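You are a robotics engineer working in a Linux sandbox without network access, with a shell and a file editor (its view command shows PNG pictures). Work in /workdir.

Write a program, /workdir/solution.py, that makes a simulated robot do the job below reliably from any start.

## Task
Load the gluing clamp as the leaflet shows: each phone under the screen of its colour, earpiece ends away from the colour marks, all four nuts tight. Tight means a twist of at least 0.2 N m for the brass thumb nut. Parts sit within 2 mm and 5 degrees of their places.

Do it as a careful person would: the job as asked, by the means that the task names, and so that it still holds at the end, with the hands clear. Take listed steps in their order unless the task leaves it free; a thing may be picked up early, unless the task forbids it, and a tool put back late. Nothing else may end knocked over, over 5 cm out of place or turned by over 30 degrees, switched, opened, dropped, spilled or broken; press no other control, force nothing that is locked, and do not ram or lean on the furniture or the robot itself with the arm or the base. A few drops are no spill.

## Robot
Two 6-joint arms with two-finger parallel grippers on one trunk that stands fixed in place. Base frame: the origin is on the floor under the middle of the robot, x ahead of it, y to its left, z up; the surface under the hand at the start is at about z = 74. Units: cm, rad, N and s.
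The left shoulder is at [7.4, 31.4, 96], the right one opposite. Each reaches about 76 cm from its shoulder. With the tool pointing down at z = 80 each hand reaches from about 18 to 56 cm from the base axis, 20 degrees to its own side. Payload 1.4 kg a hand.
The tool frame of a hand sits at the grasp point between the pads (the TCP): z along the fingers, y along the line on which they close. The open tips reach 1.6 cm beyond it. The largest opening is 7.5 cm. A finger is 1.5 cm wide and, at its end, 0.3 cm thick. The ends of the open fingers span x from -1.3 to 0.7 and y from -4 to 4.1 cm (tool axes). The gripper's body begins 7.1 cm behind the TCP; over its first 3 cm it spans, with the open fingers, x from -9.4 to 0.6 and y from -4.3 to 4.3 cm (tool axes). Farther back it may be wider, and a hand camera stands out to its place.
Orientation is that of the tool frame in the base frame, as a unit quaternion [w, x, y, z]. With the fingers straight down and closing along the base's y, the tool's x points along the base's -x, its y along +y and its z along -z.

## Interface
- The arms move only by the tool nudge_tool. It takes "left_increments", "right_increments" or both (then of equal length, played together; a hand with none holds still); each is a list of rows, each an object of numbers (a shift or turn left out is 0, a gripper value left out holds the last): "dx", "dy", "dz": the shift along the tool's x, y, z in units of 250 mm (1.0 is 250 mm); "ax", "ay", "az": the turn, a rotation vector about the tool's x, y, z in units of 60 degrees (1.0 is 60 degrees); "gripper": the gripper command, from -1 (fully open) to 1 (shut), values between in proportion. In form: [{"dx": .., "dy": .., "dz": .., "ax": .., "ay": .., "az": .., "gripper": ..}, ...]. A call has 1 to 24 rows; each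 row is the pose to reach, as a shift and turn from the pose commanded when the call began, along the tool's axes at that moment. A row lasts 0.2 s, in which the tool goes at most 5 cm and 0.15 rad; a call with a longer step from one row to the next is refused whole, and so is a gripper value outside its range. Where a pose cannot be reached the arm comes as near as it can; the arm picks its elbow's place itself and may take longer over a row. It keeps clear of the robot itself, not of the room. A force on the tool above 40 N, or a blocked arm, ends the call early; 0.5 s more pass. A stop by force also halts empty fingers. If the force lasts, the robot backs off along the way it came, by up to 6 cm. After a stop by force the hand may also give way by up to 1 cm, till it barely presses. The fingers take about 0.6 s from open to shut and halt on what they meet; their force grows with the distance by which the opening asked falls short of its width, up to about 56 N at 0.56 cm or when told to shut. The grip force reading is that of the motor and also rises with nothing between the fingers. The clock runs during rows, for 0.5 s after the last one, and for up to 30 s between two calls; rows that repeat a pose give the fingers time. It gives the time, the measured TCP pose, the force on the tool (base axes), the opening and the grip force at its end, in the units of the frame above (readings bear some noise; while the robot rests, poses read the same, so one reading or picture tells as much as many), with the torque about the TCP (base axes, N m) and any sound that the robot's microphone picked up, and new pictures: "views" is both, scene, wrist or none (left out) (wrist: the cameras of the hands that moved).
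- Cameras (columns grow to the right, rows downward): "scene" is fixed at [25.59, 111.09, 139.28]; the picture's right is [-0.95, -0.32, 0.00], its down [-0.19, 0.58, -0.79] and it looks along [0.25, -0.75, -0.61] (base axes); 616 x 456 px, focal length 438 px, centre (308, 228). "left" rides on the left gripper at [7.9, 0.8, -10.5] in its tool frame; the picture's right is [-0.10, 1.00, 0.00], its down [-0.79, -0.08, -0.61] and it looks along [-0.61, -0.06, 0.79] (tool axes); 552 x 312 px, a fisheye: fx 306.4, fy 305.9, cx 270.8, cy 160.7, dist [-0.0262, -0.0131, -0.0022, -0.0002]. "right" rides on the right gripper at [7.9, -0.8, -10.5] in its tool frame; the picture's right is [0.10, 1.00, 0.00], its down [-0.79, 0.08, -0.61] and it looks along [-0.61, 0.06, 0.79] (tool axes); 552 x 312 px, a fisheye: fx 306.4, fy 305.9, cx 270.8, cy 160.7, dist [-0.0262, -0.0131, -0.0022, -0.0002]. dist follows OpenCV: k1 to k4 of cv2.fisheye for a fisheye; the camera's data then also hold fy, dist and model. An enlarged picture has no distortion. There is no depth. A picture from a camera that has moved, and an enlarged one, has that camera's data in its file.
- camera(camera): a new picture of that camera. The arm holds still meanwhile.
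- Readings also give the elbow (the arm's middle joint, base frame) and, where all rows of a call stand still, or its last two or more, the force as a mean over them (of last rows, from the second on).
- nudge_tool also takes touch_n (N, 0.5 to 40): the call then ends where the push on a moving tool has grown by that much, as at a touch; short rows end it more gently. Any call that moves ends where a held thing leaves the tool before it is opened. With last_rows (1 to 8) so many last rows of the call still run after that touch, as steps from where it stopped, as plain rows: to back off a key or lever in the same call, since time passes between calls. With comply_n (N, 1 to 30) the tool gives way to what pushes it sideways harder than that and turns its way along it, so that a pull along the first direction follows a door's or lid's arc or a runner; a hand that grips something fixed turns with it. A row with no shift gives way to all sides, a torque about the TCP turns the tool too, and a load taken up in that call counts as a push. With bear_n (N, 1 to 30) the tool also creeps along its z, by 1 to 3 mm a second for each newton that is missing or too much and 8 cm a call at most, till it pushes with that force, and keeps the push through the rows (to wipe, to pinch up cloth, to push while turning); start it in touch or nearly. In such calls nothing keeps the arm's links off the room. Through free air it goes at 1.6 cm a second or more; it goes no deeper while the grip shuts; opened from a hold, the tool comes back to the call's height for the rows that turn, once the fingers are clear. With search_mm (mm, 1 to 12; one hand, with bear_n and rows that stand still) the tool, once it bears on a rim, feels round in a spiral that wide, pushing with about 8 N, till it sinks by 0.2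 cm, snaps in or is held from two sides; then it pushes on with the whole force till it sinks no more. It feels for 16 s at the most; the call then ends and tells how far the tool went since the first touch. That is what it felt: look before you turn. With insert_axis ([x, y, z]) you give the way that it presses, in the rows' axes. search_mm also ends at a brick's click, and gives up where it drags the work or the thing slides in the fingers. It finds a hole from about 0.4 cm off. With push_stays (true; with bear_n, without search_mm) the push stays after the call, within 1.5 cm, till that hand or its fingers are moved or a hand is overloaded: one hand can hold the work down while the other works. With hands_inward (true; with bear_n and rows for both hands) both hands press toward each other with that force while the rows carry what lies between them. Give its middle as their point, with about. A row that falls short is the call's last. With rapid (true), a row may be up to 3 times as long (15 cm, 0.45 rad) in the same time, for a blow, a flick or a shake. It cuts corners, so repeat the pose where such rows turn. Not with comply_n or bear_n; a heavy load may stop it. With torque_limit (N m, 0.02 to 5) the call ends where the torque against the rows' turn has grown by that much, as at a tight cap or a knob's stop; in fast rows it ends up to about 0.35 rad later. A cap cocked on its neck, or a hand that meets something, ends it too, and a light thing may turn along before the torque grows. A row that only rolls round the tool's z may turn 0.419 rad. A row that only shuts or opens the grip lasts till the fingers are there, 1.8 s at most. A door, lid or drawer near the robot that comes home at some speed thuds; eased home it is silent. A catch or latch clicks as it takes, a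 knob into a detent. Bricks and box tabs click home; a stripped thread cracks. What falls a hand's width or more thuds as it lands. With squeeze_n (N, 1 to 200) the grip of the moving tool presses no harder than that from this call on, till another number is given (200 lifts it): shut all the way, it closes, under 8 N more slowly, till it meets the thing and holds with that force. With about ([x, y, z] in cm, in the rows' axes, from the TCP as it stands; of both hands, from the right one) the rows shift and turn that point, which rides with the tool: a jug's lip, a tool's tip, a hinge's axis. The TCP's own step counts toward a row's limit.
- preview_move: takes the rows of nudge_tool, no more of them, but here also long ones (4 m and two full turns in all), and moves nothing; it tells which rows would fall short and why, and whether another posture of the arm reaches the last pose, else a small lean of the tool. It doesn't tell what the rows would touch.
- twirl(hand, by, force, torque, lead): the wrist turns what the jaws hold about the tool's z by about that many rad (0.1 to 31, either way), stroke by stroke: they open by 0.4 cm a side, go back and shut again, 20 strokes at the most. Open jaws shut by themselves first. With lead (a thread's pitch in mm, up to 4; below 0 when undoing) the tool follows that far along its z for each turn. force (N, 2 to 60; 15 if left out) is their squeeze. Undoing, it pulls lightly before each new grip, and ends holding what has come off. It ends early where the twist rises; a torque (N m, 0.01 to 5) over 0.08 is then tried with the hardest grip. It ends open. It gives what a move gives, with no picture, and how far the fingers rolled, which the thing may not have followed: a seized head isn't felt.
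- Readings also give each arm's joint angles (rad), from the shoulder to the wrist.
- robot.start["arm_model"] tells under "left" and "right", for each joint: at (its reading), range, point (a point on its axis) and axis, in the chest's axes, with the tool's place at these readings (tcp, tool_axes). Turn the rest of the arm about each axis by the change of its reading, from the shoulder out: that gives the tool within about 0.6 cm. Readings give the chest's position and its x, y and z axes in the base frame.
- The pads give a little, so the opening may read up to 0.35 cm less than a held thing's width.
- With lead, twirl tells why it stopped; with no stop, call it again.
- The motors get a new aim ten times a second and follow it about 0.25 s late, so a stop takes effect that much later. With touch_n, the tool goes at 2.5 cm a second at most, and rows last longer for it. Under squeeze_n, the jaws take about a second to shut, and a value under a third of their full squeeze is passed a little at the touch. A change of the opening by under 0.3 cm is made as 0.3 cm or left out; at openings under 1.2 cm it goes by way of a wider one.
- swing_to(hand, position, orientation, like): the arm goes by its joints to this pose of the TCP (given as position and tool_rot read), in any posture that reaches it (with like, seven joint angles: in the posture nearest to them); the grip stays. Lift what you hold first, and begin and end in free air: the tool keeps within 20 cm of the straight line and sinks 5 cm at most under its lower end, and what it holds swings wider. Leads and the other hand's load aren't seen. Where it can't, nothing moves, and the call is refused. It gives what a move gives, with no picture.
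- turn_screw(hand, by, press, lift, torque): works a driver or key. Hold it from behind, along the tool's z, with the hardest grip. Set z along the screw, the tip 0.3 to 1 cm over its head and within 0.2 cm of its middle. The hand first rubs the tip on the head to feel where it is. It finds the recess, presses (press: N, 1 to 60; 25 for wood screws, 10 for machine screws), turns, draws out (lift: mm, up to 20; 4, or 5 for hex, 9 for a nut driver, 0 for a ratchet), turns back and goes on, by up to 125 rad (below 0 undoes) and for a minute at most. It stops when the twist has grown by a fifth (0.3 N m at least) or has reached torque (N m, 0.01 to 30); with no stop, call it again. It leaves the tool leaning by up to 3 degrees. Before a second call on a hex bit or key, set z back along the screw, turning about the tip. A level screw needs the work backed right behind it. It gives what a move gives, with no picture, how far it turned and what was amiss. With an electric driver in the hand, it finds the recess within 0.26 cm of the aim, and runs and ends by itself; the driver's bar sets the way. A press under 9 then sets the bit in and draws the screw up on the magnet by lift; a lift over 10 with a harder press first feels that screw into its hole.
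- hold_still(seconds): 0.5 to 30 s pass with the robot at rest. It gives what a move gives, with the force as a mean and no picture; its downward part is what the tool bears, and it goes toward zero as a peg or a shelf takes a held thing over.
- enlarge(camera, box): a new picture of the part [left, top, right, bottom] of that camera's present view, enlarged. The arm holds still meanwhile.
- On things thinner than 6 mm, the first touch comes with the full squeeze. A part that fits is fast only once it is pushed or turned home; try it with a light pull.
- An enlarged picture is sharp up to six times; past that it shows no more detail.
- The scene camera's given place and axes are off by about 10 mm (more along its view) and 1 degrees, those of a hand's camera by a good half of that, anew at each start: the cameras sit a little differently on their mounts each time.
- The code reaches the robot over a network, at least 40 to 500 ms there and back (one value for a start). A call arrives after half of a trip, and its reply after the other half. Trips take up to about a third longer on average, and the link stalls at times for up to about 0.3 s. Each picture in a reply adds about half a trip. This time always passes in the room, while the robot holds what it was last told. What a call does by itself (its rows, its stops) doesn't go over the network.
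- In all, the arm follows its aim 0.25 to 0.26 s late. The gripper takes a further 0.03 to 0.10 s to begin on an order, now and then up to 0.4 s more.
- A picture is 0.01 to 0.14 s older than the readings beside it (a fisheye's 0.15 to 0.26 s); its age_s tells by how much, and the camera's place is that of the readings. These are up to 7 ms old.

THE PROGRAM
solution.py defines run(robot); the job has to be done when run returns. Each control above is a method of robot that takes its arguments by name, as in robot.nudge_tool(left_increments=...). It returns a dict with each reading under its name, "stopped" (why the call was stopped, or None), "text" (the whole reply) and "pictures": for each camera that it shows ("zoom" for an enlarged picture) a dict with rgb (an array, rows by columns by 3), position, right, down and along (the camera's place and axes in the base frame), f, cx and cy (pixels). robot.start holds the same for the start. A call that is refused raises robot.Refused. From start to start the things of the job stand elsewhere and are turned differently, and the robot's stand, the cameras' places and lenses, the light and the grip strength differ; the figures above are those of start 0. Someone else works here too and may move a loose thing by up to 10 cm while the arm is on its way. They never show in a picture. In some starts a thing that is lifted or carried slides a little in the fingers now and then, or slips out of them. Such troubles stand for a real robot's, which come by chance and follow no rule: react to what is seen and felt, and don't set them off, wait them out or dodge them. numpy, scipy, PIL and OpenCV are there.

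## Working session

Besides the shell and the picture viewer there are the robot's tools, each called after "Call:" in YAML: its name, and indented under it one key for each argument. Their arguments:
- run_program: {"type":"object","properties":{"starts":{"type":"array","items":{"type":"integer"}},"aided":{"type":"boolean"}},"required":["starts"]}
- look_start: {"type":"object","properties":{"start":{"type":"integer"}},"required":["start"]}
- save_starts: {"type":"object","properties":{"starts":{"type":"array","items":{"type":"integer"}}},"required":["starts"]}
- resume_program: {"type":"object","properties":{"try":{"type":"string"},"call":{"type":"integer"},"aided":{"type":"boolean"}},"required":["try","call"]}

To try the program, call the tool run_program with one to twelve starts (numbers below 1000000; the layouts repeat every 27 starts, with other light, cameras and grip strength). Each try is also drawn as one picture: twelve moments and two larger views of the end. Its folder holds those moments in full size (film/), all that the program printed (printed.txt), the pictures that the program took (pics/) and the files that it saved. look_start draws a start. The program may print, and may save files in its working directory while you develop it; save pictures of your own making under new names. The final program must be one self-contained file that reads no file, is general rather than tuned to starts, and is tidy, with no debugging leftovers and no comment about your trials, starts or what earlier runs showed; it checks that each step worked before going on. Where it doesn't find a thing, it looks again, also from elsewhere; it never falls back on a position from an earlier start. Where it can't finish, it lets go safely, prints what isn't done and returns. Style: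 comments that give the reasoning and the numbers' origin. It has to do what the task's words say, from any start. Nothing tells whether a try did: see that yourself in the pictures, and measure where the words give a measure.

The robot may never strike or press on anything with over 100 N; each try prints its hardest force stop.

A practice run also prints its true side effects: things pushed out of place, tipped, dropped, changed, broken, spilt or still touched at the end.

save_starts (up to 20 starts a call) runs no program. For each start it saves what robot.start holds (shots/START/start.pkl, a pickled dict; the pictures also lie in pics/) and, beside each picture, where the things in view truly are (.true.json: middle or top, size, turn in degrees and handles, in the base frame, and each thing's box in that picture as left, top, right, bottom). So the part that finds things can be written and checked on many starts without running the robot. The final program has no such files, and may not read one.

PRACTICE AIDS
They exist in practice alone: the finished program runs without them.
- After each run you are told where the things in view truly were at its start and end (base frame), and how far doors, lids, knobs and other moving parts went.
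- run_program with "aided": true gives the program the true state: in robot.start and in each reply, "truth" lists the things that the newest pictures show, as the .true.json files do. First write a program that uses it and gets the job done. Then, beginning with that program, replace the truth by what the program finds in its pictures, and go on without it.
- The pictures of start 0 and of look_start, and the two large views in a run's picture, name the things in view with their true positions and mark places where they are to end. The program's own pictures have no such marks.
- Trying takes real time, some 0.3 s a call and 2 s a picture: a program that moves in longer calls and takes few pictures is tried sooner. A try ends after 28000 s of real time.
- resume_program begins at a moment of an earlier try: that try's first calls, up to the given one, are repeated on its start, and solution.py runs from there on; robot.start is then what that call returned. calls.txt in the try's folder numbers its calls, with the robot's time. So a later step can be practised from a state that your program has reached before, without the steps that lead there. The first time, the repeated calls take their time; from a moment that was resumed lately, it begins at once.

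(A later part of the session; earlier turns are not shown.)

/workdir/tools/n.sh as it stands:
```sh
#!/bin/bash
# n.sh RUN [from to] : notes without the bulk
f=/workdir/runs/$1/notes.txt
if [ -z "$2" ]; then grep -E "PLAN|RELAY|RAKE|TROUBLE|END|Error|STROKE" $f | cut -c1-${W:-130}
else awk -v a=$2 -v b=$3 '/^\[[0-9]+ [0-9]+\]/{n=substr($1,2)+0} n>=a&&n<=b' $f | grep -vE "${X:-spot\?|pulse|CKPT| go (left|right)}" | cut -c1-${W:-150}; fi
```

Call:
run_program:
  starts: [39,66,93,30,28,32,29,33,35,31,38,40]

```text
start 39: the program ran to its end; ended at 2093 s after 1256 calls; force stops 0; side effects: none; picture: runs/029_start39/film.png
truly, at the start (base frame, cm): gluing clamp bed middle [61.7, 15.0, 77.6], turned -90.0 degrees; open white phone middle [47.1, 45.0, 74.8], turned -90.0 degrees; white replacement screen middle [47.1, -6.0, 75.4], turned -90.0 degrees; orange foam pad middle [65.8, 59.9, 74.8], turned -131.0 degrees; black platen middle [63.3, -6.0, 74.8], turned -90.0 degrees; open gold phone middle [47.1, 36.0, 74.8], turned -90.0 degrees; gold replacement screen middle [47.1, -24.0, 75.4], turned -90.0 degrees; orange foam pad middle [63.3, 45.0, 74.8], turned -90.0 degrees; black platen middle [66.1, -14.4, 74.8], turned 94.0 degrees; open blue phone middle [47.1, 58.2, 74.8], turned 4.0 degrees; blue replacement screen middle [47.1, -15.0, 75.4], turned -90.0 degrees; orange foam pad middle [63.3, 36.0, 74.8], turned -90.0 degrees; black platen middle [54.4, -31.9, 74.7], turned -75.0 degrees; red clamp bar middle [49.5, 15.0, 74.9], turned -90.0 degrees; red clamp bar middle [44.9, 15.0, 74.9], turned -90.0 degrees; brass thumb nut middle [38.2, 28.2, 75.1], turned -99.0 degrees
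truly, at the end (base frame, cm): gluing clamp bed middle [57.9, 16.2, 77.6], turned -83.0 degrees; open white phone middle [56.8, 24.6, 76.2], turned -83.0 degrees; white replacement screen middle [56.8, 24.6, 76.6], turned -83.0 degrees; orange foam pad middle [59.0, 7.9, 77.1], turned -83.0 degrees; black platen middle [56.7, 24.6, 77.9], turned -83.0 degrees; open gold phone middle [57.8, 16.2, 76.2], turned -83.0 degrees; gold replacement screen middle [57.8, 16.2, 76.6], turned -83.0 degrees; orange foam pad middle [57.8, 16.2, 77.1], turned -83.0 degrees; black platen middle [57.7, 16.2, 77.9], turned 97.0 degrees; open blue phone middle [58.9, 7.9, 76.2], turned -82.0 degrees; blue replacement screen middle [59.0, 7.9, 76.6], turned -82.0 degrees; orange foam pad middle [56.8, 24.6, 77.1], turned -83.0 degrees; black platen middle [58.8, 7.9, 77.9], turned -82.0 degrees; red clamp bar middle [40.9, 39.1, 74.9], turned 8.0 degrees; red clamp bar middle [61.4, 16.8, 78.8], turned -83.0 degrees; brass thumb nut middle [45.8, 5.5, 75.1], turned 169.0 degrees
Trying again: no hold is found for the bar
Trying again: no hold is found for the bar
Trying again: no hold is found for the bar
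Trying again: no hold is found for the bar
Trying again: no hold is found for the bar
Trying again: no hold is found for the bar
Trying again: no hold is found for the bar
Trying again: no hold is found for the bar
Trying again: no hold is found for the bar
Trying again: no hold is found for the bar
Not done: no hold is found for the bar. Not in place: platen, bar, bar, nut, nut, nut, nut; the nuts are not all tight.

start 66: the program ran to its end; ended at 482 s after 193 calls; force stops 0; side effects: none; picture: runs/029_start66/film.png
truly, at the start (base frame, cm): gluing clamp bed middle [61.7, 15.0, 77.6], turned -90.0 degrees; open white phone middle [47.1, 45.0, 74.8], turned -90.0 degrees; white replacement screen middle [47.1, -6.0, 75.4], turned -90.0 degrees; orange foam pad middle [65.8, 59.9, 74.8], turned -131.0 degrees; black platen middle [63.3, -6.0, 74.8], turned -90.0 degrees; open gold phone middle [47.1, 36.0, 74.8], turned -90.0 degrees; gold replacement screen middle [47.1, -24.0, 75.4], turned -90.0 degrees; orange foam pad middle [63.3, 45.0, 74.8], turned -90.0 degrees; black platen middle [66.1, -14.4, 74.8], turned 94.0 degrees; open blue phone middle [47.1, 58.2, 74.8], turned 4.0 degrees; blue replacement screen middle [47.1, -15.0, 75.4], turned -90.0 degrees; orange foam pad middle [63.3, 36.0, 74.8], turned -90.0 degrees; black platen middle [54.4, -31.9, 74.7], turned -75.0 degrees; red clamp bar middle [49.5, 15.0, 74.9], turned -90.0 degrees; red clamp bar middle [44.9, 15.0, 74.9], turned -90.0 degrees; brass thumb nut middle [38.2, 28.2, 75.1], turned -99.0 degrees
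truly, at the end (base frame, cm): gluing clamp bed middle [61.7, 15.0, 77.6], turned -90.0 degrees; open white phone middle [47.2, 45.0, 74.8], turned -90.0 degrees; white replacement screen middle [47.1, -6.0, 75.4], turned -90.0 degrees; orange foam pad middle [65.8, 59.9, 74.8], turned -131.0 degrees; black platen middle [63.3, -6.0, 74.8], turned -90.0 degrees; open gold phone middle [47.3, 36.1, 74.8], turned -90.0 degrees; gold replacement screen middle [47.1, -24.0, 75.4], turned -90.0 degrees; orange foam pad middle [63.3, 45.0, 74.8], turned -90.0 degrees; black platen middle [66.1, -14.4, 74.8], turned 94.0 degrees; open blue phone middle [47.1, 58.2, 74.8], turned 4.0 degrees; blue replacement screen middle [47.1, -15.0, 75.4], turned -90.0 degrees; orange foam pad middle [63.3, 36.0, 74.8], turned -90.0 degrees; black platen middle [54.4, -31.9, 74.7], turned -75.0 degrees; red clamp bar middle [49.5, 15.0, 74.9], turned -90.0 degrees; red clamp bar middle [44.9, 15.0, 74.9], turned -90.0 degrees; brass thumb nut middle [38.2, 28.2, 75.1], turned -100.0 degrees
Trying again: the fingers did not get down beside the white phone
Trying again: the fingers did not get down beside the gold phone
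Trying again: the fingers did not get down beside the gold phone
Trying again: the fingers did not get down beside the white phone
Trying again: the fingers did not get down beside the gold phone
Trying again: the fingers did not get down beside the blue phone
Trying again: the fingers did not get down beside the gold phone
Trying again: the fingers did not get down beside the white phone
Trying again: the fingers did not get down beside the gold phone
Trying again: the fingers did not get down beside the gold phone
Not done: the fingers did not get down beside the white phone. Not in place: white phone, gold phone, blue phone, white screen, gold screen, blue screen, pad, pad, pad, platen, platen, platen, bar, bar, nut, nut, nut, nut; the nuts are not all tight.

start 93: the program ran to its end; ended at 3539 s after 1967 calls; force stops 0; side effects: none; picture: runs/029_start93/film.png
truly, at the start (base frame, cm): gluing clamp bed middle [61.7, 15.0, 77.6], turned -90.0 degrees; open white phone middle [47.1, 45.0, 74.8], turned -90.0 degrees; white replacement screen middle [47.1, -6.0, 75.4], turned -90.0 degrees; orange foam pad middle [65.8, 59.9, 74.8], turned -131.0 degrees; black platen middle [63.3, -6.0, 74.8], turned -90.0 degrees; open gold phone middle [47.1, 36.0, 74.8], turned -90.0 degrees; gold replacement screen middle [47.1, -24.0, 75.4], turned -90.0 degrees; orange foam pad middle [63.3, 45.0, 74.8], turned -90.0 degrees; black platen middle [66.1, -14.4, 74.8], turned 94.0 degrees; open blue phone middle [47.1, 58.2, 74.8], turned 4.0 degrees; blue replacement screen middle [47.1, -15.0, 75.4], turned -90.0 degrees; orange foam pad middle [63.3, 36.0, 74.8], turned -90.0 degrees; black platen middle [54.4, -31.9, 74.7], turned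 -75.0 degrees; red clamp bar middle [49.5, 15.0, 74.9], turned -90.0 degrees; red clamp bar middle [44.9, 15.0, 74.9], turned -90.0 degrees; brass thumb nut middle [38.2, 28.2, 75.1], turned -99.0 degrees
truly, at the end (base frame, cm): gluing clamp bed middle [58.1, 16.2, 77.6], turned -76.0 degrees; open white phone middle [56.1, 24.3, 76.2], turned -76.0 degrees; white replacement screen middle [56.1, 24.3, 76.6], turned -76.0 degrees; orange foam pad middle [60.1, 8.2, 77.1], turned -76.0 degrees; black platen middle [56.1, 24.3, 77.9], turned -76.0 degrees; open gold phone middle [58.1, 16.1, 76.2], turned -76.0 degrees; gold replacement screen middle [58.1, 16.2, 76.6], turned -76.0 degrees; orange foam pad middle [58.0, 16.1, 77.1], turned -76.0 degrees; black platen middle [58.0, 16.1, 77.9], turned 103.0 degrees; open blue phone middle [60.1, 8.0, 76.2], turned -76.0 degrees; blue replacement screen middle [60.1, 8.1, 76.6], turned -76.0 degrees; orange foam pad middle [56.1, 24.3, 77.1], turned -76.0 degrees; black platen middle [60.1, 8.2, 77.9], turned -75.0 degrees; red clamp bar middle [54.6, 15.4, 78.8], turned -76.0 degrees; red clamp bar middle [61.5, 17.0, 78.8], turned -76.0 degrees; brass thumb nut middle [51.4, 28.2, 80.1], turned -50.0 degrees
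Trying again: the fingers missed the white screen
Trying again: the fingers missed the white screen
Trying again: a nut is not made out on its stud
Trying again: a nut is not made out on its stud
Trying again: a nut is not made out on its stud
Trying again: a nut is not made out on its stud
The clamp is loaded and all four nuts are tight.

start 30: the program ran to its end; ended at 1674 s after 809 calls; force stops 0; side effects: none; picture: runs/029_start30/film.png
truly, at the start (base frame, cm): gluing clamp bed middle [51.7, 20.0, 77.6], turned -90.0 degrees; open white phone middle [37.1, 50.0, 74.8], turned -90.0 degrees; white replacement screen middle [37.1, -1.0, 75.4], turned -90.0 degrees; orange foam pad middle [53.3, 61.9, 74.8], turned 111.0 degrees; black platen middle [47.5, -11.8, 74.8], turned -158.0 degrees; open gold phone middle [37.1, 41.0, 74.8], turned -90.0 degrees; gold replacement screen middle [37.1, -19.0, 75.4], turned -90.0 degrees; orange foam pad middle [53.3, 50.0, 74.8], turned -90.0 degrees; black platen middle [60.0, -12.2, 74.8], turned -156.0 degrees; open blue phone middle [31.1, 65.5, 74.8], turned -50.0 degrees; blue replacement screen middle [37.1, -10.0, 75.4], turned -90.0 degrees; orange foam pad middle [53.3, 41.0, 74.8], turned -90.0 degrees; black platen middle [53.4, -26.1, 74.7], turned 179.0 degrees; red clamp bar middle [39.5, 20.0, 74.9], turned -90.0 degrees; red clamp bar middle [34.9, 20.0, 74.9], turned -90.0 degrees; brass thumb nut middle [27.0, 28.5, 75.0], turned 84.0 degrees
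truly, at the end (base frame, cm): gluing clamp bed middle [51.7, 20.0, 77.6], turned -90.0 degrees; open white phone middle [51.7, 28.4, 76.2], turned -90.0 degrees; white replacement screen middle [51.7, 28.4, 76.6], turned -90.0 degrees; orange foam pad middle [51.7, 11.6, 77.1], turned 90.0 degrees; black platen middle [51.6, 28.4, 77.9], turned -90.0 degrees; open gold phone middle [51.7, 20.0, 76.2], turned -90.0 degrees; gold replacement screen middle [51.7, 20.1, 76.6], turned -90.0 degrees; orange foam pad middle [51.6, 20.0, 77.1], turned -90.0 degrees; black platen middle [51.7, 11.6, 77.9], turned 90.0 degrees; open blue phone middle [51.7, 11.6, 76.2], turned -90.0 degrees; blue replacement screen middle [51.7, 11.6, 76.6], turned -90.0 degrees; black platen middle [51.7, 20.0, 77.9], turned 90.0 degrees; red clamp bar middle [48.1, 20.1, 78.8], turned -90.0 degrees; red clamp bar middle [55.4, 19.9, 78.8], turned -90.0 degrees; brass thumb nut middle [27.0, 28.5, 75.0], turned 84.0 degrees; brass thumb nut middle [55.3, 6.7, 80.7], turned -29.0 degrees
Trying again: the left arm stopped: stopped in row 11 (left hand): the held thing left the tool; the commanded pose is now the measured one
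Trying again: the nut was not where it had been seen
Trying again: the nut was not where it had been seen
Trying again: the left arm stopped: ["row 1 (row 1: the arm would meet the robot's body; short by 0.9 cm and 0.052 rad)"]
Trying again: the left arm stopped: ["row 1 (row 1: the arm would meet the robot's body; short by 0.9 cm and 0.035 rad)"]
Trying again: the left arm stopped: ["row 1 (row 1: the arm would meet the robot's body; short by 0.9 cm and 0.035 rad)"]
Trying again: the left arm stopped: ["row 1 (row 1: the arm would meet the robot's body; short by 0.9 cm and 0.035 rad)"]
Trying again: the left arm stopped: ["row 1 (row 1: the arm would meet the robot's body; short by 0.9 cm and 0.035 rad)"]
Trying again: the left arm stopped: ["row 1 (row 1: the arm would meet the robot's body; short by 0.9 cm and 0.035 rad)"]
Trying again: the left arm stopped: ["row 1 (row 1: the arm would meet the robot's body; short by 0.9 cm and 0.035 rad)"]
Trying again: the left arm stopped: ["row 1 (row 1: the arm would meet the robot's body; short by 0.9 cm and 0.035 rad)"]
Not done: the left arm stopped: ["row 1 (row 1: the arm would meet the robot's body; short by 0.9 cm and 0.035 rad)"]. Not in place: nut, nut; the nuts are not all tight.

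start 28: the program ran to its end; ended at 2656 s after 1466 calls; force stops 0; side effects: none; picture: runs/029_start28/film.png
truly, at the start (base frame, cm): gluing clamp bed middle [46.7, 15.0, 77.6], turned -90.0 degrees; open white phone middle [32.1, 45.0, 74.8], turned -90.0 degrees; white replacement screen middle [32.1, -6.0, 75.4], turned -90.0 degrees; orange foam pad middle [48.3, 60.5, 74.8], turned 34.0 degrees; black platen middle [48.3, -6.0, 74.8], turned -90.0 degrees; open gold phone middle [32.1, 36.0, 74.8], turned -90.0 degrees; gold replacement screen middle [32.1, -24.0, 75.4], turned -90.0 degrees; orange foam pad middle [53.1, 49.2, 74.8], turned -81.0 degrees; black platen middle [46.1, -17.8, 74.8], turned 104.0 degrees; open blue phone middle [31.4, 57.3, 74.8], turned 46.0 degrees; blue replacement screen middle [32.1, -15.0, 75.4], turned -90.0 degrees; orange foam pad middle [47.9, 39.7, 74.8], turned -67.0 degrees; black platen middle [49.2, -30.6, 74.8], turned -120.0 degrees; red clamp bar middle [34.5, 15.0, 74.9], turned -90.0 degrees; red clamp bar middle [29.9, 15.0, 74.9], turned -90.0 degrees; brass thumb nut middle [22.2, 21.6, 74.7], turned -7.0 degrees
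truly, at the end (base frame, cm): gluing clamp bed middle [46.7, 15.0, 77.6], turned -90.0 degrees; open white phone middle [46.7, 23.4, 76.2], turned -90.0 degrees; white replacement screen middle [46.6, 23.4, 76.6], turned -90.0 degrees; orange foam pad middle [46.7, 6.6, 77.1], turned -90.0 degrees; black platen middle [46.6, 23.4, 77.9], turned -90.0 degrees; open gold phone middle [46.7, 15.0, 76.2], turned -90.0 degrees; gold replacement screen middle [46.7, 15.0, 76.6], turned -90.0 degrees; orange foam pad middle [46.7, 14.9, 77.1], turned -90.0 degrees; black platen middle [46.8, 15.0, 77.9], turned 90.0 degrees; open blue phone middle [46.7, 6.6, 76.2], turned -90.0 degrees; blue replacement screen middle [46.7, 6.6, 76.6], turned -90.0 degrees; orange foam pad middle [46.6, 23.4, 77.1], turned -90.0 degrees; black platen middle [46.7, 6.5, 77.9], turned -90.0 degrees; red clamp bar middle [43.1, 15.0, 78.8], turned -90.0 degrees; red clamp bar middle [50.3, 15.1, 78.8], turned -90.0 degrees; brass thumb nut middle [43.1, 28.3, 80.1], turned -21.0 degrees
The clamp is loaded and all four nuts are tight.

start 32: the program ran to its end; ended at 2664 s after 997 calls; force stops 0; side effects: none; picture: runs/029_start32/film.png
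truly, at the start (base frame, cm): gluing clamp bed middle [46.7, 15.0, 77.6], turned -90.0 degrees; open white phone middle [32.1, 45.0, 74.8], turned -90.0 degrees; white replacement screen middle [32.1, -6.0, 75.4], turned -90.0 degrees; orange foam pad middle [48.5, 59.5, 74.8], turned 45.0 degrees; black platen middle [48.3, -6.0, 74.8], turned -90.0 degrees; open gold phone middle [32.1, 36.0, 74.8], turned -90.0 degrees; gold replacement screen middle [32.1, -24.0, 75.4], turned -90.0 degrees; orange foam pad middle [48.3, 45.0, 74.8], turned -90.0 degrees; black platen middle [53.4, -19.2, 74.8], turned 84.0 degrees; open blue phone middle [26.3, 56.9, 74.8], turned 45.0 degrees; blue replacement screen middle [32.1, -15.0, 75.4], turned -90.0 degrees; orange foam pad middle [48.3, 36.0, 74.8], turned -90.0 degrees; black platen middle [48.2, -31.6, 74.7], turned -135.0 degrees; red clamp bar middle [34.5, 15.0, 74.9], turned -90.0 degrees; red clamp bar middle [29.9, 15.0, 74.9], turned -90.0 degrees; brass thumb nut middle [22.5, 35.0, 75.0], turned 142.0 degrees
truly, at the end (base frame, cm): gluing clamp bed middle [46.7, 15.0, 77.6], turned -90.0 degrees; open white phone middle [46.7, 23.4, 76.2], turned -90.0 degrees; white replacement screen middle [46.7, 23.4, 76.6], turned -90.0 degrees; orange foam pad middle [48.5, 59.5, 74.8], turned 45.0 degrees; black platen middle [48.3, -6.0, 74.8], turned -90.0 degrees; open gold phone middle [46.7, 15.0, 76.2], turned -90.0 degrees; gold replacement screen middle [32.1, -24.0, 75.4], turned -90.0 degrees; orange foam pad middle [48.3, 45.0, 74.8], turned -90.0 degrees; black platen middle [53.4, -19.2, 74.8], turned 84.0 degrees; open blue phone middle [46.7, 6.6, 76.2], turned -90.0 degrees; blue replacement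 screen middle [46.7, 6.6, 76.6], turned -90.0 degrees; orange foam pad middle [48.3, 36.0, 74.8], turned -90.0 degrees; black platen middle [48.2, -31.6, 74.7], turned -135.0 degrees; red clamp bar middle [34.5, 15.0, 74.9], turned -90.0 degrees; red clamp bar middle [29.9, 15.0, 74.9], turned -90.0 degrees; brass thumb nut middle [22.5, 35.0, 75.0], turned 142.0 degrees
Trying again: a screen is not found
Trying again: a screen is not found
Trying again: a screen is not found
Trying again: a screen is not found
Trying again: a screen is not found
Trying again: a screen is not found
Trying again: a screen is not found
Trying again: a screen is not found
Trying again: a screen is not found
Trying again: a screen is not found
Not done: a screen is not found. Not in place: gold screen, pad, pad, pad, platen, platen, platen, bar, bar, nut, nut, nut, nut; the nuts are not all tight.

start 29: the program ran to its end; ended at 3274 s after 1766 calls; force stops 0; side effects: none; picture: runs/029_start29/film.png
truly, at the start (base frame, cm): gluing clamp bed middle [56.7, 20.0, 77.6], turned -90.0 degrees; open white phone middle [42.1, 50.0, 74.8], turned -90.0 degrees; white replacement screen middle [42.1, -1.0, 75.4], turned -90.0 degrees; orange foam pad middle [55.1, 64.1, 74.8], turned 28.0 degrees; black platen middle [58.3, -1.0, 74.8], turned -90.0 degrees; open gold phone middle [42.1, 41.0, 74.8], turned -90.0 degrees; gold replacement screen middle [42.1, -19.0, 75.4], turned -90.0 degrees; orange foam pad middle [58.3, 50.0, 74.8], turned -90.0 degrees; black platen middle [58.3, -10.0, 74.8], turned -90.0 degrees; open blue phone middle [42.1, 59.0, 74.8], turned -90.0 degrees; blue replacement screen middle [42.1, -10.0, 75.4], turned -90.0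 degrees; orange foam pad middle [58.3, 41.0, 74.8], turned -90.0 degrees; black platen middle [54.9, -27.2, 74.7], turned 11.0 degrees; red clamp bar middle [44.5, 20.0, 74.9], turned -90.0 degrees; red clamp bar middle [39.9, 20.0, 74.9], turned -90.0 degrees; brass thumb nut middle [35.2, 33.0, 75.1], turned -120.0 degrees
truly, at the end (base frame, cm): gluing clamp bed middle [56.7, 19.9, 77.6], turned -90.0 degrees; open white phone middle [56.7, 28.3, 76.2], turned -90.0 degrees; white replacement screen middle [56.7, 28.3, 76.6], turned -90.0 degrees; orange foam pad middle [56.8, 11.6, 77.1], turned 90.0 degrees; black platen middle [56.7, 28.2, 77.9], turned -90.0 degrees; open gold phone middle [56.7, 19.9, 76.2], turned -90.0 degrees; gold replacement screen middle [56.6, 19.9, 76.6], turned -90.0 degrees; orange foam pad middle [56.7, 20.0, 77.1], turned -90.0 degrees; black platen middle [56.6, 19.9, 77.9], turned -90.0 degrees; open blue phone middle [56.6, 11.5, 76.2], turned -90.0 degrees; blue replacement screen middle [56.6, 11.6, 76.6], turned -90.0 degrees; orange foam pad middle [56.8, 28.1, 77.1], turned -91.0 degrees; black platen middle [56.7, 11.6, 77.9], turned -90.0 degrees; red clamp bar middle [53.1, 20.0, 78.8], turned -90.0 degrees; red clamp bar middle [60.2, 20.0, 78.8], turned -90.0 degrees; brass thumb nut middle [60.3, 6.6, 80.0], turned 44.0 degrees
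Trying again: the fingers missed the blue screen
Trying again: the left arm stopped: ["row 1 (row 1: the arm would meet the robot's body; short by 1.1 cm and 0.017 rad)"]
The clamp is loaded and all four nuts are tight.

start 33: the program ran to its end; ended at 2923 s after 1621 calls; force stops 0; side effects: none; picture: runs/029_start33/film.png
truly, at the start (base frame, cm): gluing clamp bed middle [56.7, 15.0, 77.6], turned -90.0 degrees; open white phone middle [42.1, 45.0, 74.8], turned -90.0 degrees; white replacement screen middle [42.1, -6.0, 75.4], turned -90.0 degrees; orange foam pad middle [57.5, 58.8, 74.8], turned -164.0 degrees; black platen middle [58.3, -6.0, 74.8], turned -90.0 degrees; open gold phone middle [42.1, 36.0, 74.8], turned -90.0 degrees; gold replacement screen middle [42.1, -24.0, 75.4], turned -90.0 degrees; orange foam pad middle [58.3, 45.0, 74.8], turned -90.0 degrees; black platen middle [64.8, -14.4, 74.8], turned 98.0 degrees; open blue phone middle [44.0, 59.7, 74.8], turned 108.0 degrees; blue replacement screen middle [42.1, -15.0, 75.4], turned -90.0 degrees; orange foam pad middle [58.3, 36.0, 74.8], turned -90.0 degrees; black platen middle [62.3, -29.4, 74.8], turned -4.0 degrees; red clamp bar middle [44.5, 15.0, 74.9], turned -90.0 degrees; red clamp bar middle [39.9, 15.0, 74.9], turned -90.0 degrees; brass thumb nut middle [32.1, 38.5, 74.9], turned 172.0 degrees
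truly, at the end (base frame, cm): gluing clamp bed middle [56.6, 15.0, 77.6], turned -90.0 degrees; open white phone middle [56.6, 23.4, 76.2], turned -90.0 degrees; white replacement screen middle [56.6, 23.3, 76.6], turned -90.0 degrees; orange foam pad middle [56.6, 6.5, 77.1], turned 90.0 degrees; black platen middle [56.6, 23.4, 77.9], turned -90.0 degrees; open gold phone middle [56.6, 15.0, 76.2], turned -90.0 degrees; gold replacement screen middle [56.6, 15.0, 76.6], turned -90.0 degrees; orange foam pad middle [56.7, 15.0, 77.1], turned -90.0 degrees; black platen middle [56.6, 15.0, 77.9], turned 90.0 degrees; open blue phone middle [56.7, 6.6, 76.2], turned -90.0 degrees; blue replacement screen middle [56.7, 6.5, 76.6], turned -90.0 degrees; orange foam pad middle [56.7, 23.4, 77.1], turned -90.0 degrees; black platen middle [56.7, 6.6, 77.9], turned 90.0 degrees; red clamp bar middle [53.1, 15.0, 78.8], turned -90.0 degrees; red clamp bar middle [60.2, 15.0, 78.8], turned -90.0 degrees; brass thumb nut middle [53.0, 1.7, 80.0], turned 130.0 degrees
The clamp is loaded and all four nuts are tight.

start 35: the program ran to its end; ended at 3173 s after 1683 calls; force stops 0; side effects: none; picture: runs/029_start35/film.png
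truly, at the start (base frame, cm): gluing clamp bed middle [56.7, 25.0, 77.6], turned -90.0 degrees; open white phone middle [42.1, 55.0, 74.8], turned -90.0 degrees; white replacement screen middle [42.1, 4.0, 75.4], turned -90.0 degrees; orange foam pad middle [58.3, 64.0, 74.8], turned -90.0 degrees; black platen middle [58.3, 4.0, 74.8], turned -90.0 degrees; open gold phone middle [44.1, 46.7, 74.8], turned -99.0 degrees; gold replacement screen middle [42.1, -14.0, 75.4], turned -90.0 degrees; orange foam pad middle [58.3, 55.0, 74.8], turned -90.0 degrees; black platen middle [58.3, -5.0, 74.8], turned -90.0 degrees; open blue phone middle [44.0, 69.3, 74.8], turned 162.0 degrees; blue replacement screen middle [42.1, -5.0, 75.4], turned -90.0 degrees; orange foam pad middle [58.3, 46.0, 74.8], turned -90.0 degrees; black platen middle [52.7, -18.8, 74.8], turned 144.0 degrees; red clamp bar middle [44.5, 25.0, 74.9], turned -90.0 degrees; red clamp bar middle [39.9, 25.0, 74.9], turned -90.0 degrees; brass thumb nut middle [34.3, 39.1, 75.1], turned 167.0 degrees
truly, at the end (base frame, cm): gluing clamp bed middle [56.7, 25.0, 77.6], turned -90.0 degrees; open white phone middle [56.7, 33.3, 76.2], turned -90.0 degrees; white replacement screen middle [56.7, 33.3, 76.6], turned -90.0 degrees; orange foam pad middle [56.7, 16.6, 77.1], turned -90.0 degrees; black platen middle [56.6, 33.3, 77.9], turned -90.0 degrees; open gold phone middle [56.7, 24.9, 76.2], turned -90.0 degrees; gold replacement screen middle [56.7, 24.9, 76.6], turned -90.0 degrees; orange foam pad middle [56.9, 24.9, 77.1], turned -90.0 degrees; black platen middle [56.8, 24.8, 77.9], turned -90.0 degrees; open blue phone middle [56.7, 16.5, 76.2], turned -90.0 degrees; blue replacement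 screen middle [56.7, 16.6, 76.6], turned -90.0 degrees; orange foam pad middle [56.7, 33.4, 77.1], turned -90.0 degrees; black platen middle [56.7, 16.6, 77.9], turned 91.0 degrees; red clamp bar middle [53.2, 24.9, 78.8], turned 90.0 degrees; red clamp bar middle [60.3, 24.9, 78.8], turned -90.0 degrees; brass thumb nut middle [53.1, 38.3, 80.1], turned -111.0 degrees
Trying again: the fingers missed the blue phone
Trying again: the left arm stopped: stopped in row 14 (left hand): the held thing left the tool; the commanded pose is now the measured one
Trying again: the left arm stopped: stopped in row 6 (left hand): the held thing left the tool; the commanded pose is now the measured one
The clamp is loaded and all four nuts are tight.

start 31: the program ran to its end; ended at 3622 s after 1818 calls; force stops 0; side effects: none; picture: runs/029_start31/film.png
truly, at the start (base frame, cm): gluing clamp bed middle [56.7, 20.0, 77.6], turned -90.0 degrees; open white phone middle [36.6, 48.3, 74.8], turned 90.0 degrees; white replacement screen middle [42.1, -1.0, 75.4], turned -90.0 degrees; orange foam pad middle [58.3, 59.0, 74.8], turned -90.0 degrees; black platen middle [58.3, -1.0, 74.8], turned -90.0 degrees; open gold phone middle [42.1, 41.0, 74.8], turned -90.0 degrees; gold replacement screen middle [42.1, -19.0, 75.4], turned -90.0 degrees; orange foam pad middle [58.3, 50.0, 74.8], turned -90.0 degrees; black platen middle [65.0, -11.1, 74.8], turned -85.0 degrees; open blue phone middle [37.0, 64.2, 74.8], turned 158.0 degrees; blue replacement screen middle [42.1, -10.0, 75.4], turned -90.0 degrees; orange foam pad middle [58.3, 41.0, 74.8], turned -90.0 degrees; black platen middle [51.9, -20.8, 74.8], turned 16.0 degrees; red clamp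 bar middle [44.5, 20.0, 74.9], turned -90.0 degrees; red clamp bar middle [39.9, 20.0, 74.9], turned -90.0 degrees; brass thumb nut middle [32.0, 31.8, 74.7], turned 42.0 degrees
truly, at the end (base frame, cm): gluing clamp bed middle [56.7, 20.0, 77.6], turned -90.0 degrees; open white phone middle [56.7, 28.4, 76.2], turned -90.0 degrees; white replacement screen middle [56.6, 28.4, 76.6], turned -90.0 degrees; orange foam pad middle [56.7, 11.6, 77.1], turned -90.0 degrees; black platen middle [56.6, 28.4, 77.9], turned -90.0 degrees; open gold phone middle [56.7, 20.0, 76.2], turned -90.0 degrees; gold replacement screen middle [56.7, 19.9, 76.6], turned -90.0 degrees; orange foam pad middle [56.7, 19.9, 77.1], turned -90.0 degrees; black platen middle [56.6, 19.9, 77.9], turned -90.0 degrees; open blue phone middle [56.7, 11.5, 76.2], turned -90.0 degrees; blue replacement screen middle [56.7, 11.5, 76.6], turned -90.0 degrees; orange foam pad middle [56.7, 28.3, 77.1], turned -90.0 degrees; black platen middle [56.7, 11.5, 77.9], turned -90.0 degrees; red clamp bar middle [53.1, 20.0, 78.8], turned -90.0 degrees; red clamp bar middle [60.3, 20.0, 78.8], turned -90.0 degrees; brass thumb nut middle [53.0, 6.7, 80.0], turned -14.0 degrees
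Trying again: the bed is not made out
The clamp is loaded and all four nuts are tight.

start 38: the program ran to its end; ended at 3133 s after 1512 calls; force stops 0; side effects: none; picture: runs/029_start38/film.png
truly, at the start (base frame, cm): gluing clamp bed middle [51.7, 30.0, 77.6], turned -90.0 degrees; open white phone middle [39.3, 61.6, 74.8], turned 101.0 degrees; white replacement screen middle [37.1, 9.0, 75.4], turned -90.0 degrees; orange foam pad middle [47.2, 72.8, 74.8], turned -32.0 degrees; black platen middle [53.3, 9.0, 74.8], turned -90.0 degrees; open gold phone middle [34.8, 53.0, 74.8], turned 93.0 degrees; gold replacement screen middle [37.1, -9.0, 75.4], turned -90.0 degrees; orange foam pad middle [53.3, 60.0, 74.8], turned -90.0 degrees; black platen middle [58.0, 0.3, 74.8], turned -103.0 degrees; open blue phone middle [31.5, 72.4, 74.8], turned 76.0 degrees; blue replacement screen middle [37.1, 0.0, 75.4], turned -90.0 degrees; orange foam pad middle [53.3, 51.0, 74.8], turned -90.0 degrees; black platen middle [53.8, -18.4, 74.6], turned 82.0 degrees; red clamp bar middle [39.5, 30.0, 74.9], turned -90.0 degrees; red clamp bar middle [34.9, 30.0, 74.9], turned -90.0 degrees; brass thumb nut middle [27.1, 41.0, 74.7], turned 155.0 degrees
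truly, at the end (base frame, cm): gluing clamp bed middle [51.7, 30.0, 77.6], turned -90.0 degrees; open white phone middle [51.7, 38.4, 76.2], turned -90.0 degrees; white replacement screen middle [51.7, 38.4, 76.6], turned -90.0 degrees; orange foam pad middle [51.7, 21.5, 77.1], turned -90.0 degrees; black platen middle [51.7, 38.4, 77.9], turned -90.0 degrees; open gold phone middle [51.7, 30.0, 76.2], turned -90.0 degrees; gold replacement screen middle [51.7, 30.0, 76.6], turned -90.0 degrees; orange foam pad middle [51.7, 30.0, 77.1], turned -90.0 degrees; black platen middle [51.6, 30.0, 77.9], turned -90.0 degrees; open blue phone middle [51.7, 21.6, 76.2], turned -90.0 degrees; blue replacement screen middle [51.7, 21.6, 76.6], turned -90.0 degrees; orange foam pad middle [51.7, 38.5, 77.1], turned -90.0 degrees; black platen middle [51.7, 21.6, 77.9], turned 90.0 degrees; red clamp bar middle [48.1, 30.1, 78.8], turned -90.0 degrees; red clamp bar middle [55.2, 30.1, 78.8], turned -90.0 degrees; brass thumb nut middle [26.9, 41.7, 75.2], turned 88.0 degrees
Trying again: the bar does not lie between the fingers as planned
Trying again: the left arm stopped: stopped in row 7 (left hand): the held thing left the tool; the commanded pose is now the measured one
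Trying again: a nut is not found
Trying again: a nut is not found
Trying again: a nut is not found
Trying again: a nut is not found
Trying again: a nut is not found
Trying again: a nut is not found
Trying again: a nut is not found
Trying again: a nut is not found
Trying again: a nut is not found
Not done: a nut is not found. Not in place: nut; the nuts are not all tight.

start 40: the program ran to its end; ended at 2854 s after 1591 calls; force stops 1, the hardest at 40 N; side effects: none; picture: runs/029_start40/film.png
truly, at the start (base frame, cm): gluing clamp bed middle [56.7, 25.0, 77.6], turned -90.0 degrees; open white phone middle [36.1, 54.0, 74.8], turned -100.0 degrees; white replacement screen middle [42.1, 4.0, 75.4], turned -90.0 degrees; orange foam pad middle [59.3, 67.2, 74.8], turned 37.0 degrees; black platen middle [58.3, 4.0, 74.8], turned -90.0 degrees; open gold phone middle [42.1, 46.0, 74.8], turned -90.0 degrees; gold replacement screen middle [42.1, -14.0, 75.4], turned -90.0 degrees; orange foam pad middle [58.3, 55.0, 74.8], turned -90.0 degrees; black platen middle [58.3, -5.0, 74.8], turned -90.0 degrees; open blue phone middle [42.3, 68.0, 74.8], turned 55.0 degrees; blue replacement screen middle [42.1, -5.0, 75.4], turned -90.0 degrees; orange foam pad middle [58.3, 46.0, 74.8], turned -90.0 degrees; black platen middle [58.3, -22.0, 74.7], turned 40.0 degrees; red clamp bar middle [44.5, 25.0, 74.9], turned -90.0 degrees; red clamp bar middle [39.9, 25.0, 74.9], turned -90.0 degrees; brass thumb nut middle [35.6, 33.7, 75.1], turned -25.0 degrees
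truly, at the end (base frame, cm): gluing clamp bed middle [56.6, 25.0, 77.6], turned -90.0 degrees; open white phone middle [56.6, 33.4, 76.2], turned -90.0 degrees; white replacement screen middle [56.6, 33.4, 76.6], turned -90.0 degrees; orange foam pad middle [56.7, 16.7, 77.1], turned 90.0 degrees; black platen middle [56.6, 33.5, 77.9], turned -90.0 degrees; open gold phone middle [56.7, 25.0, 76.2], turned -90.0 degrees; gold replacement screen middle [56.7, 25.0, 76.6], turned -90.0 degrees; orange foam pad middle [56.8, 25.0, 77.1], turned -90.0 degrees; black platen middle [56.7, 25.0, 77.9], turned -90.0 degrees; open blue phone middle [56.6, 16.6, 76.2], turned -90.0 degrees; blue replacement screen middle [56.6, 16.6, 76.6], turned -90.0 degrees; orange foam pad middle [56.6, 33.4, 77.1], turned -90.0 degrees; black platen middle [56.7, 16.7, 77.9], turned 90.0 degrees; red clamp bar middle [53.1, 25.1, 78.8], turned -90.0 degrees; red clamp bar middle [60.2, 25.0, 78.8], turned 90.0 degrees; brass thumb nut middle [60.2, 11.7, 80.0], turned 114.0 degrees
Trying again: the left arm stopped: stopped in row 14 (left hand): the held thing left the tool; the commanded pose is now the measured one
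Trying again: the fingers did not get down beside the pad
Trying again: the left arm stopped: stopped in row 2 (left hand): the force on the tool passed its limit at 40 N (the readings are from after the stop); the commanded pose is now the measured one
Trying again: the fingers did not get down beside the pad
The clamp is loaded and all four nuts are tight.
```

```bash
cd /workdir; cp -r src src_bak_029; X='spot\?|pulse|CKPT' W=170 tools/n.sh 029_start66 0 92 | grep -v " go " | head -90
```

```text
[13 22] fingers right 0.92 [0.63 0.42 0.39 0.00 0.01 0.00]
[36 94] fingers left 0.42 [ 1.19 -0.96 -0.09  0.00 -0.00  0.00]
[44 130] calibrated 73.61 
 [-2.12 -0.78 -0.14  2.07 -0.62  1.12  0.53  0.22  0.20 -0.33 -0.34 -0.18] [-0.56  0.52 -0.23] 
 [ 0.08  0.14  1.22 -1.31  0.32 -0.10 -0.22  0.03  0.35 -0.23 -0.28 -0.01] [ 0.34  0.05 -0.15] 
 [1.38 1.24 6.52 7.50 2.50 1.22 1.34 7.41 1.04 0.83 1.27 1.14 0.60 0.45 1.11 1.74 1.86 1.46 1.27 2.91 1.16 2.86 1.00 1.68 3.78 1.88 2.17 1.57 3.69]
[44 130] stock 
  white screen [47.18 -5.83 75.08] -1 t1 n9 v1.72 
  nut [38.68  7.86 75.10] 0 t12 n7 v1.52 
  nut [40.75  0.34 75.14] -3 t23 n7 v1.46 
  bar [48.69 15.65 75.15] 92 t1 n6 v1.30 
  blue screen [ 47.05 -14.90  75.16] -1 t0 n6 v1.19 
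  platen [ 54.32 -31.78  74.51] 15 t2 n7 v1.17 
  nut [37.07 28.31 74.97] -2 t23 n5 v1.11 
  bar [44.14 15.61 74.99] 92 t0 n4 v1.00 
  platen [63.51 -6.09 74.69] -1 t0 n5 v0.93 
  nut [37.49 13.71 75.19] 0 t11 n3 v0.78 
  gold screen [ 47.16 -23.93  75.06] 180 t0 n4 v0.58 
  gold phone [45.86 36.47 74.42] 2 t0 n3 v0.56 
  blue phone [45.03 58.82 74.53] 96 t1 n3 v0.55 
  pad [61.99 37.15 74.86] 2 t0 n2 v0.55 
  platen [ 66.20 -14.09  74.91] 4 t0 n2 v0.44 
  white phone [45.62 45.61 74.38] 2 t1 n2 v0.38 
  pad [63.31 61.20 74.83] 140 t1 n1 v0.18 - 
  white phone [45.11 36.27 74.96] 1 t2 n1 v0.13 - 
  white screen [ 45.91 -24.23  75.87] -0 t2 n1 v0.12 - 
  platen [ 46.73 -24.22  74.30] -2 t2 n1 v0.10 -
[46 165] stock 
  white screen [47.18 -5.83 75.08] -1 t1 n9 v1.72 
  nut [38.68  7.86 75.10] 0 t12 n7 v1.52 
  nut [40.75  0.34 75.14] -3 t23 n7 v1.46 
  bar [48.69 15.65 75.15] 92 t1 n6 v1.30 
  blue screen [ 47.05 -14.90  75.16] -1 t0 n6 v1.19 
  platen [ 54.32 -31.78  74.51] 15 t2 n7 v1.17 
  nut [37.07 28.31 74.97] -2 t23 n5 v1.11 
  bar [44.14 15.61 74.99] 92 t0 n4 v1.00 
  platen [63.51 -6.09 74.69] -1 t0 n5 v0.93 
  nut [37.49 13.71 75.19] 0 t11 n3 v0.78 
  gold screen [ 47.16 -23.93  75.06] 180 t0 n4 v0.58 
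  gold phone [45.86 36.47 74.42] 2 t0 n3 v0.56 
  blue phone [45.03 58.82 74.53] 96 t1 n3 v0.55 
  pad [61.99 37.15 74.86] 2 t0 n2 v0.55 
  platen [ 66.20 -14.09  74.91] 4 t0 n2 v0.44 
  white phone [45.62 45.61 74.38] 2 t1 n2 v0.38 
  pad [64.31 61.66 74.61] 141 t0 n2 v0.31 
  white phone [45.11 36.27 74.96] 1 t2 n1 v0.13 - 
  white screen [ 45.91 -24.23  75.87] -0 t2 n1 v0.12 - 
  platen [ 46.73 -24.22  74.30] -2 t2 n1 v0.10 -
[63 197] stock 
  white screen [47.18 -5.83 75.08] -1 t1 n11 v2.16 
  nut [38.68  7.86 75.10] 0 t12 n9 v1.97 
  nut [40.10  0.79 75.10] 1 t21 n8 v1.74 
  pad [61.99 37.15 74.86] 2 t0 n8 v1.61 
  bar [48.69 15.65 75.15] 92 t1 n8 v1.59 
  nut [36.70 28.99 75.41] 1 t0 n6 v1.37 
  blue screen [ 47.05 -14.90  75.16] -1 t0 n7 v1.28 
  nut [37.49 13.71 75.19] 0 t11 n5 v1.25 
  white phone [45.45 46.13 74.40] 1 t0 n6 v1.25 
  gold phone [45.86 36.47 74.42] 2 t0 n6 v1.22 
  blue phone [45.62 58.73 74.47] 96 t1 n6 v1.21 
  platen [ 54.32 -31.78  74.51] 15 t2 n7 v1.17 
  bar [44.14 15.61 74.99] 92 t0 n5 v1.14 
  platen [63.51 -6.09 74.69] -1 t0 n5 v0.93 
  pad [61.99 45.99 74.64] 2 t1 n3 v0.64 
  gold screen [ 47.16 -23.93  75.06] 180 t0 n4 v0.58 
  platen [ 66.20 -14.09  74.91] 4 t0 n2 v0.44 
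  nut [39.78 -0.50 75.18] -9 t38 n2 v0.39 - 
  pad [64.31 61.66 74.61] 141 t0 n2 v0.31 
  platen [63.23 -4.79 74.66] 2 t0 n1 v0.26 - 
  white phone [45.11 36.27 74.96] 1 t2 n1 v0.13 - 
  white screen [ 45.91 -24.23  75.87] -0 t2 n1 v0.12 - 
  platen [ 46.73 -24.22  74.30] -2 t2 n1 v0.10 -
[63 197] direct cost 0.33
[63 197] PLAN white phone [45.45 46.13 74.40] to [0.00 8.40 0.62] hold [-1.15  0.00  1.15] 16.00 roll 0.00
[66 224]   spot white phone 0.90 0.95 1.00 436 [ 0.19 -0.37  0.09 -0.00  0.00  0.01]
[67 229] hop [ 0.08 -0.13  0.47 -0.12  0.18  0.10] [-0.21 -0.10 -0.09] [-0.06 -0.15 -0.38  0.02 -0.06 -0.05] [0.42 1.54 1.00 0.66 0.73 0.79]
[68 229]   spot white phone 0.83 0.96 1.00 601 [-0.01  0.03  0.02 -0.00 -0.00 -0.00]
[72 235] lower 1.74 4.36 [-0.06 -0.01 -0.26 -0.00  0.01  0.00] [-5.2, -2.1, 10.4]
[73 235]   spot white phone 0.84 0.97 1.00 612 [-0.02 -0.03 -0.12  0.00  0.00  0.00]
[73 235] before grip 164.00 [ 0.63  0.22  1.56  0.02 -0.03  0.00]
[73 235] TROUBLE the fingers did not get down beside the white phone
[76 242] direct cost 0.65
[76 242] PLAN gold phone [45.86 36.47 74.42] to [0.00 0.00 0.62] hold [-1.37  0.00  1.10] 23.00 roll 0.00
[78 246]   spot gold phone 0.91 0.96 1.00 470 [ 0.24  0.01  0.09  0.01 -0.00  0.00]
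[79 250] hop [ 0.13  0.08 -0.21  0.43  0.23  0.26] [-0.04 -0.05 -0.01] [-0.12 -0.22 -0.24 -0.20 -0.17 -0.18] [0.44 1.53 1.04 0.74 0.76 0.83]
[80 250]   spot gold phone 0.76 0.92 1.00 590 [-0.01  0.24 -0.01 -0.01 -0.00  0.00]
[85 260] hop [ 0.07 -0.09 -0.26  0.40 -0.01 -0.08] [ 0.06 -0.04  0.12] [-0.16 -0.17 -0.11 -0.40 -0.17 -0.14] [0.45 1.54 1.07 0.79 0.75 0.82]
[86 262] lower 1.79 4.48 [-0.00 -0.01 -0.18  0.00  0.00  0.00] [-6.7, -2.4, 14.2]
[87 262]   spot gold phone 0.81 0.94 1.00 630 [-0.01 -0.00 -0.15 -0.00  0.00 -0.00]
[87 262] before grip 157.00 [ 0.89  0.10  1.70  0.01 -0.04 -0.00]
```

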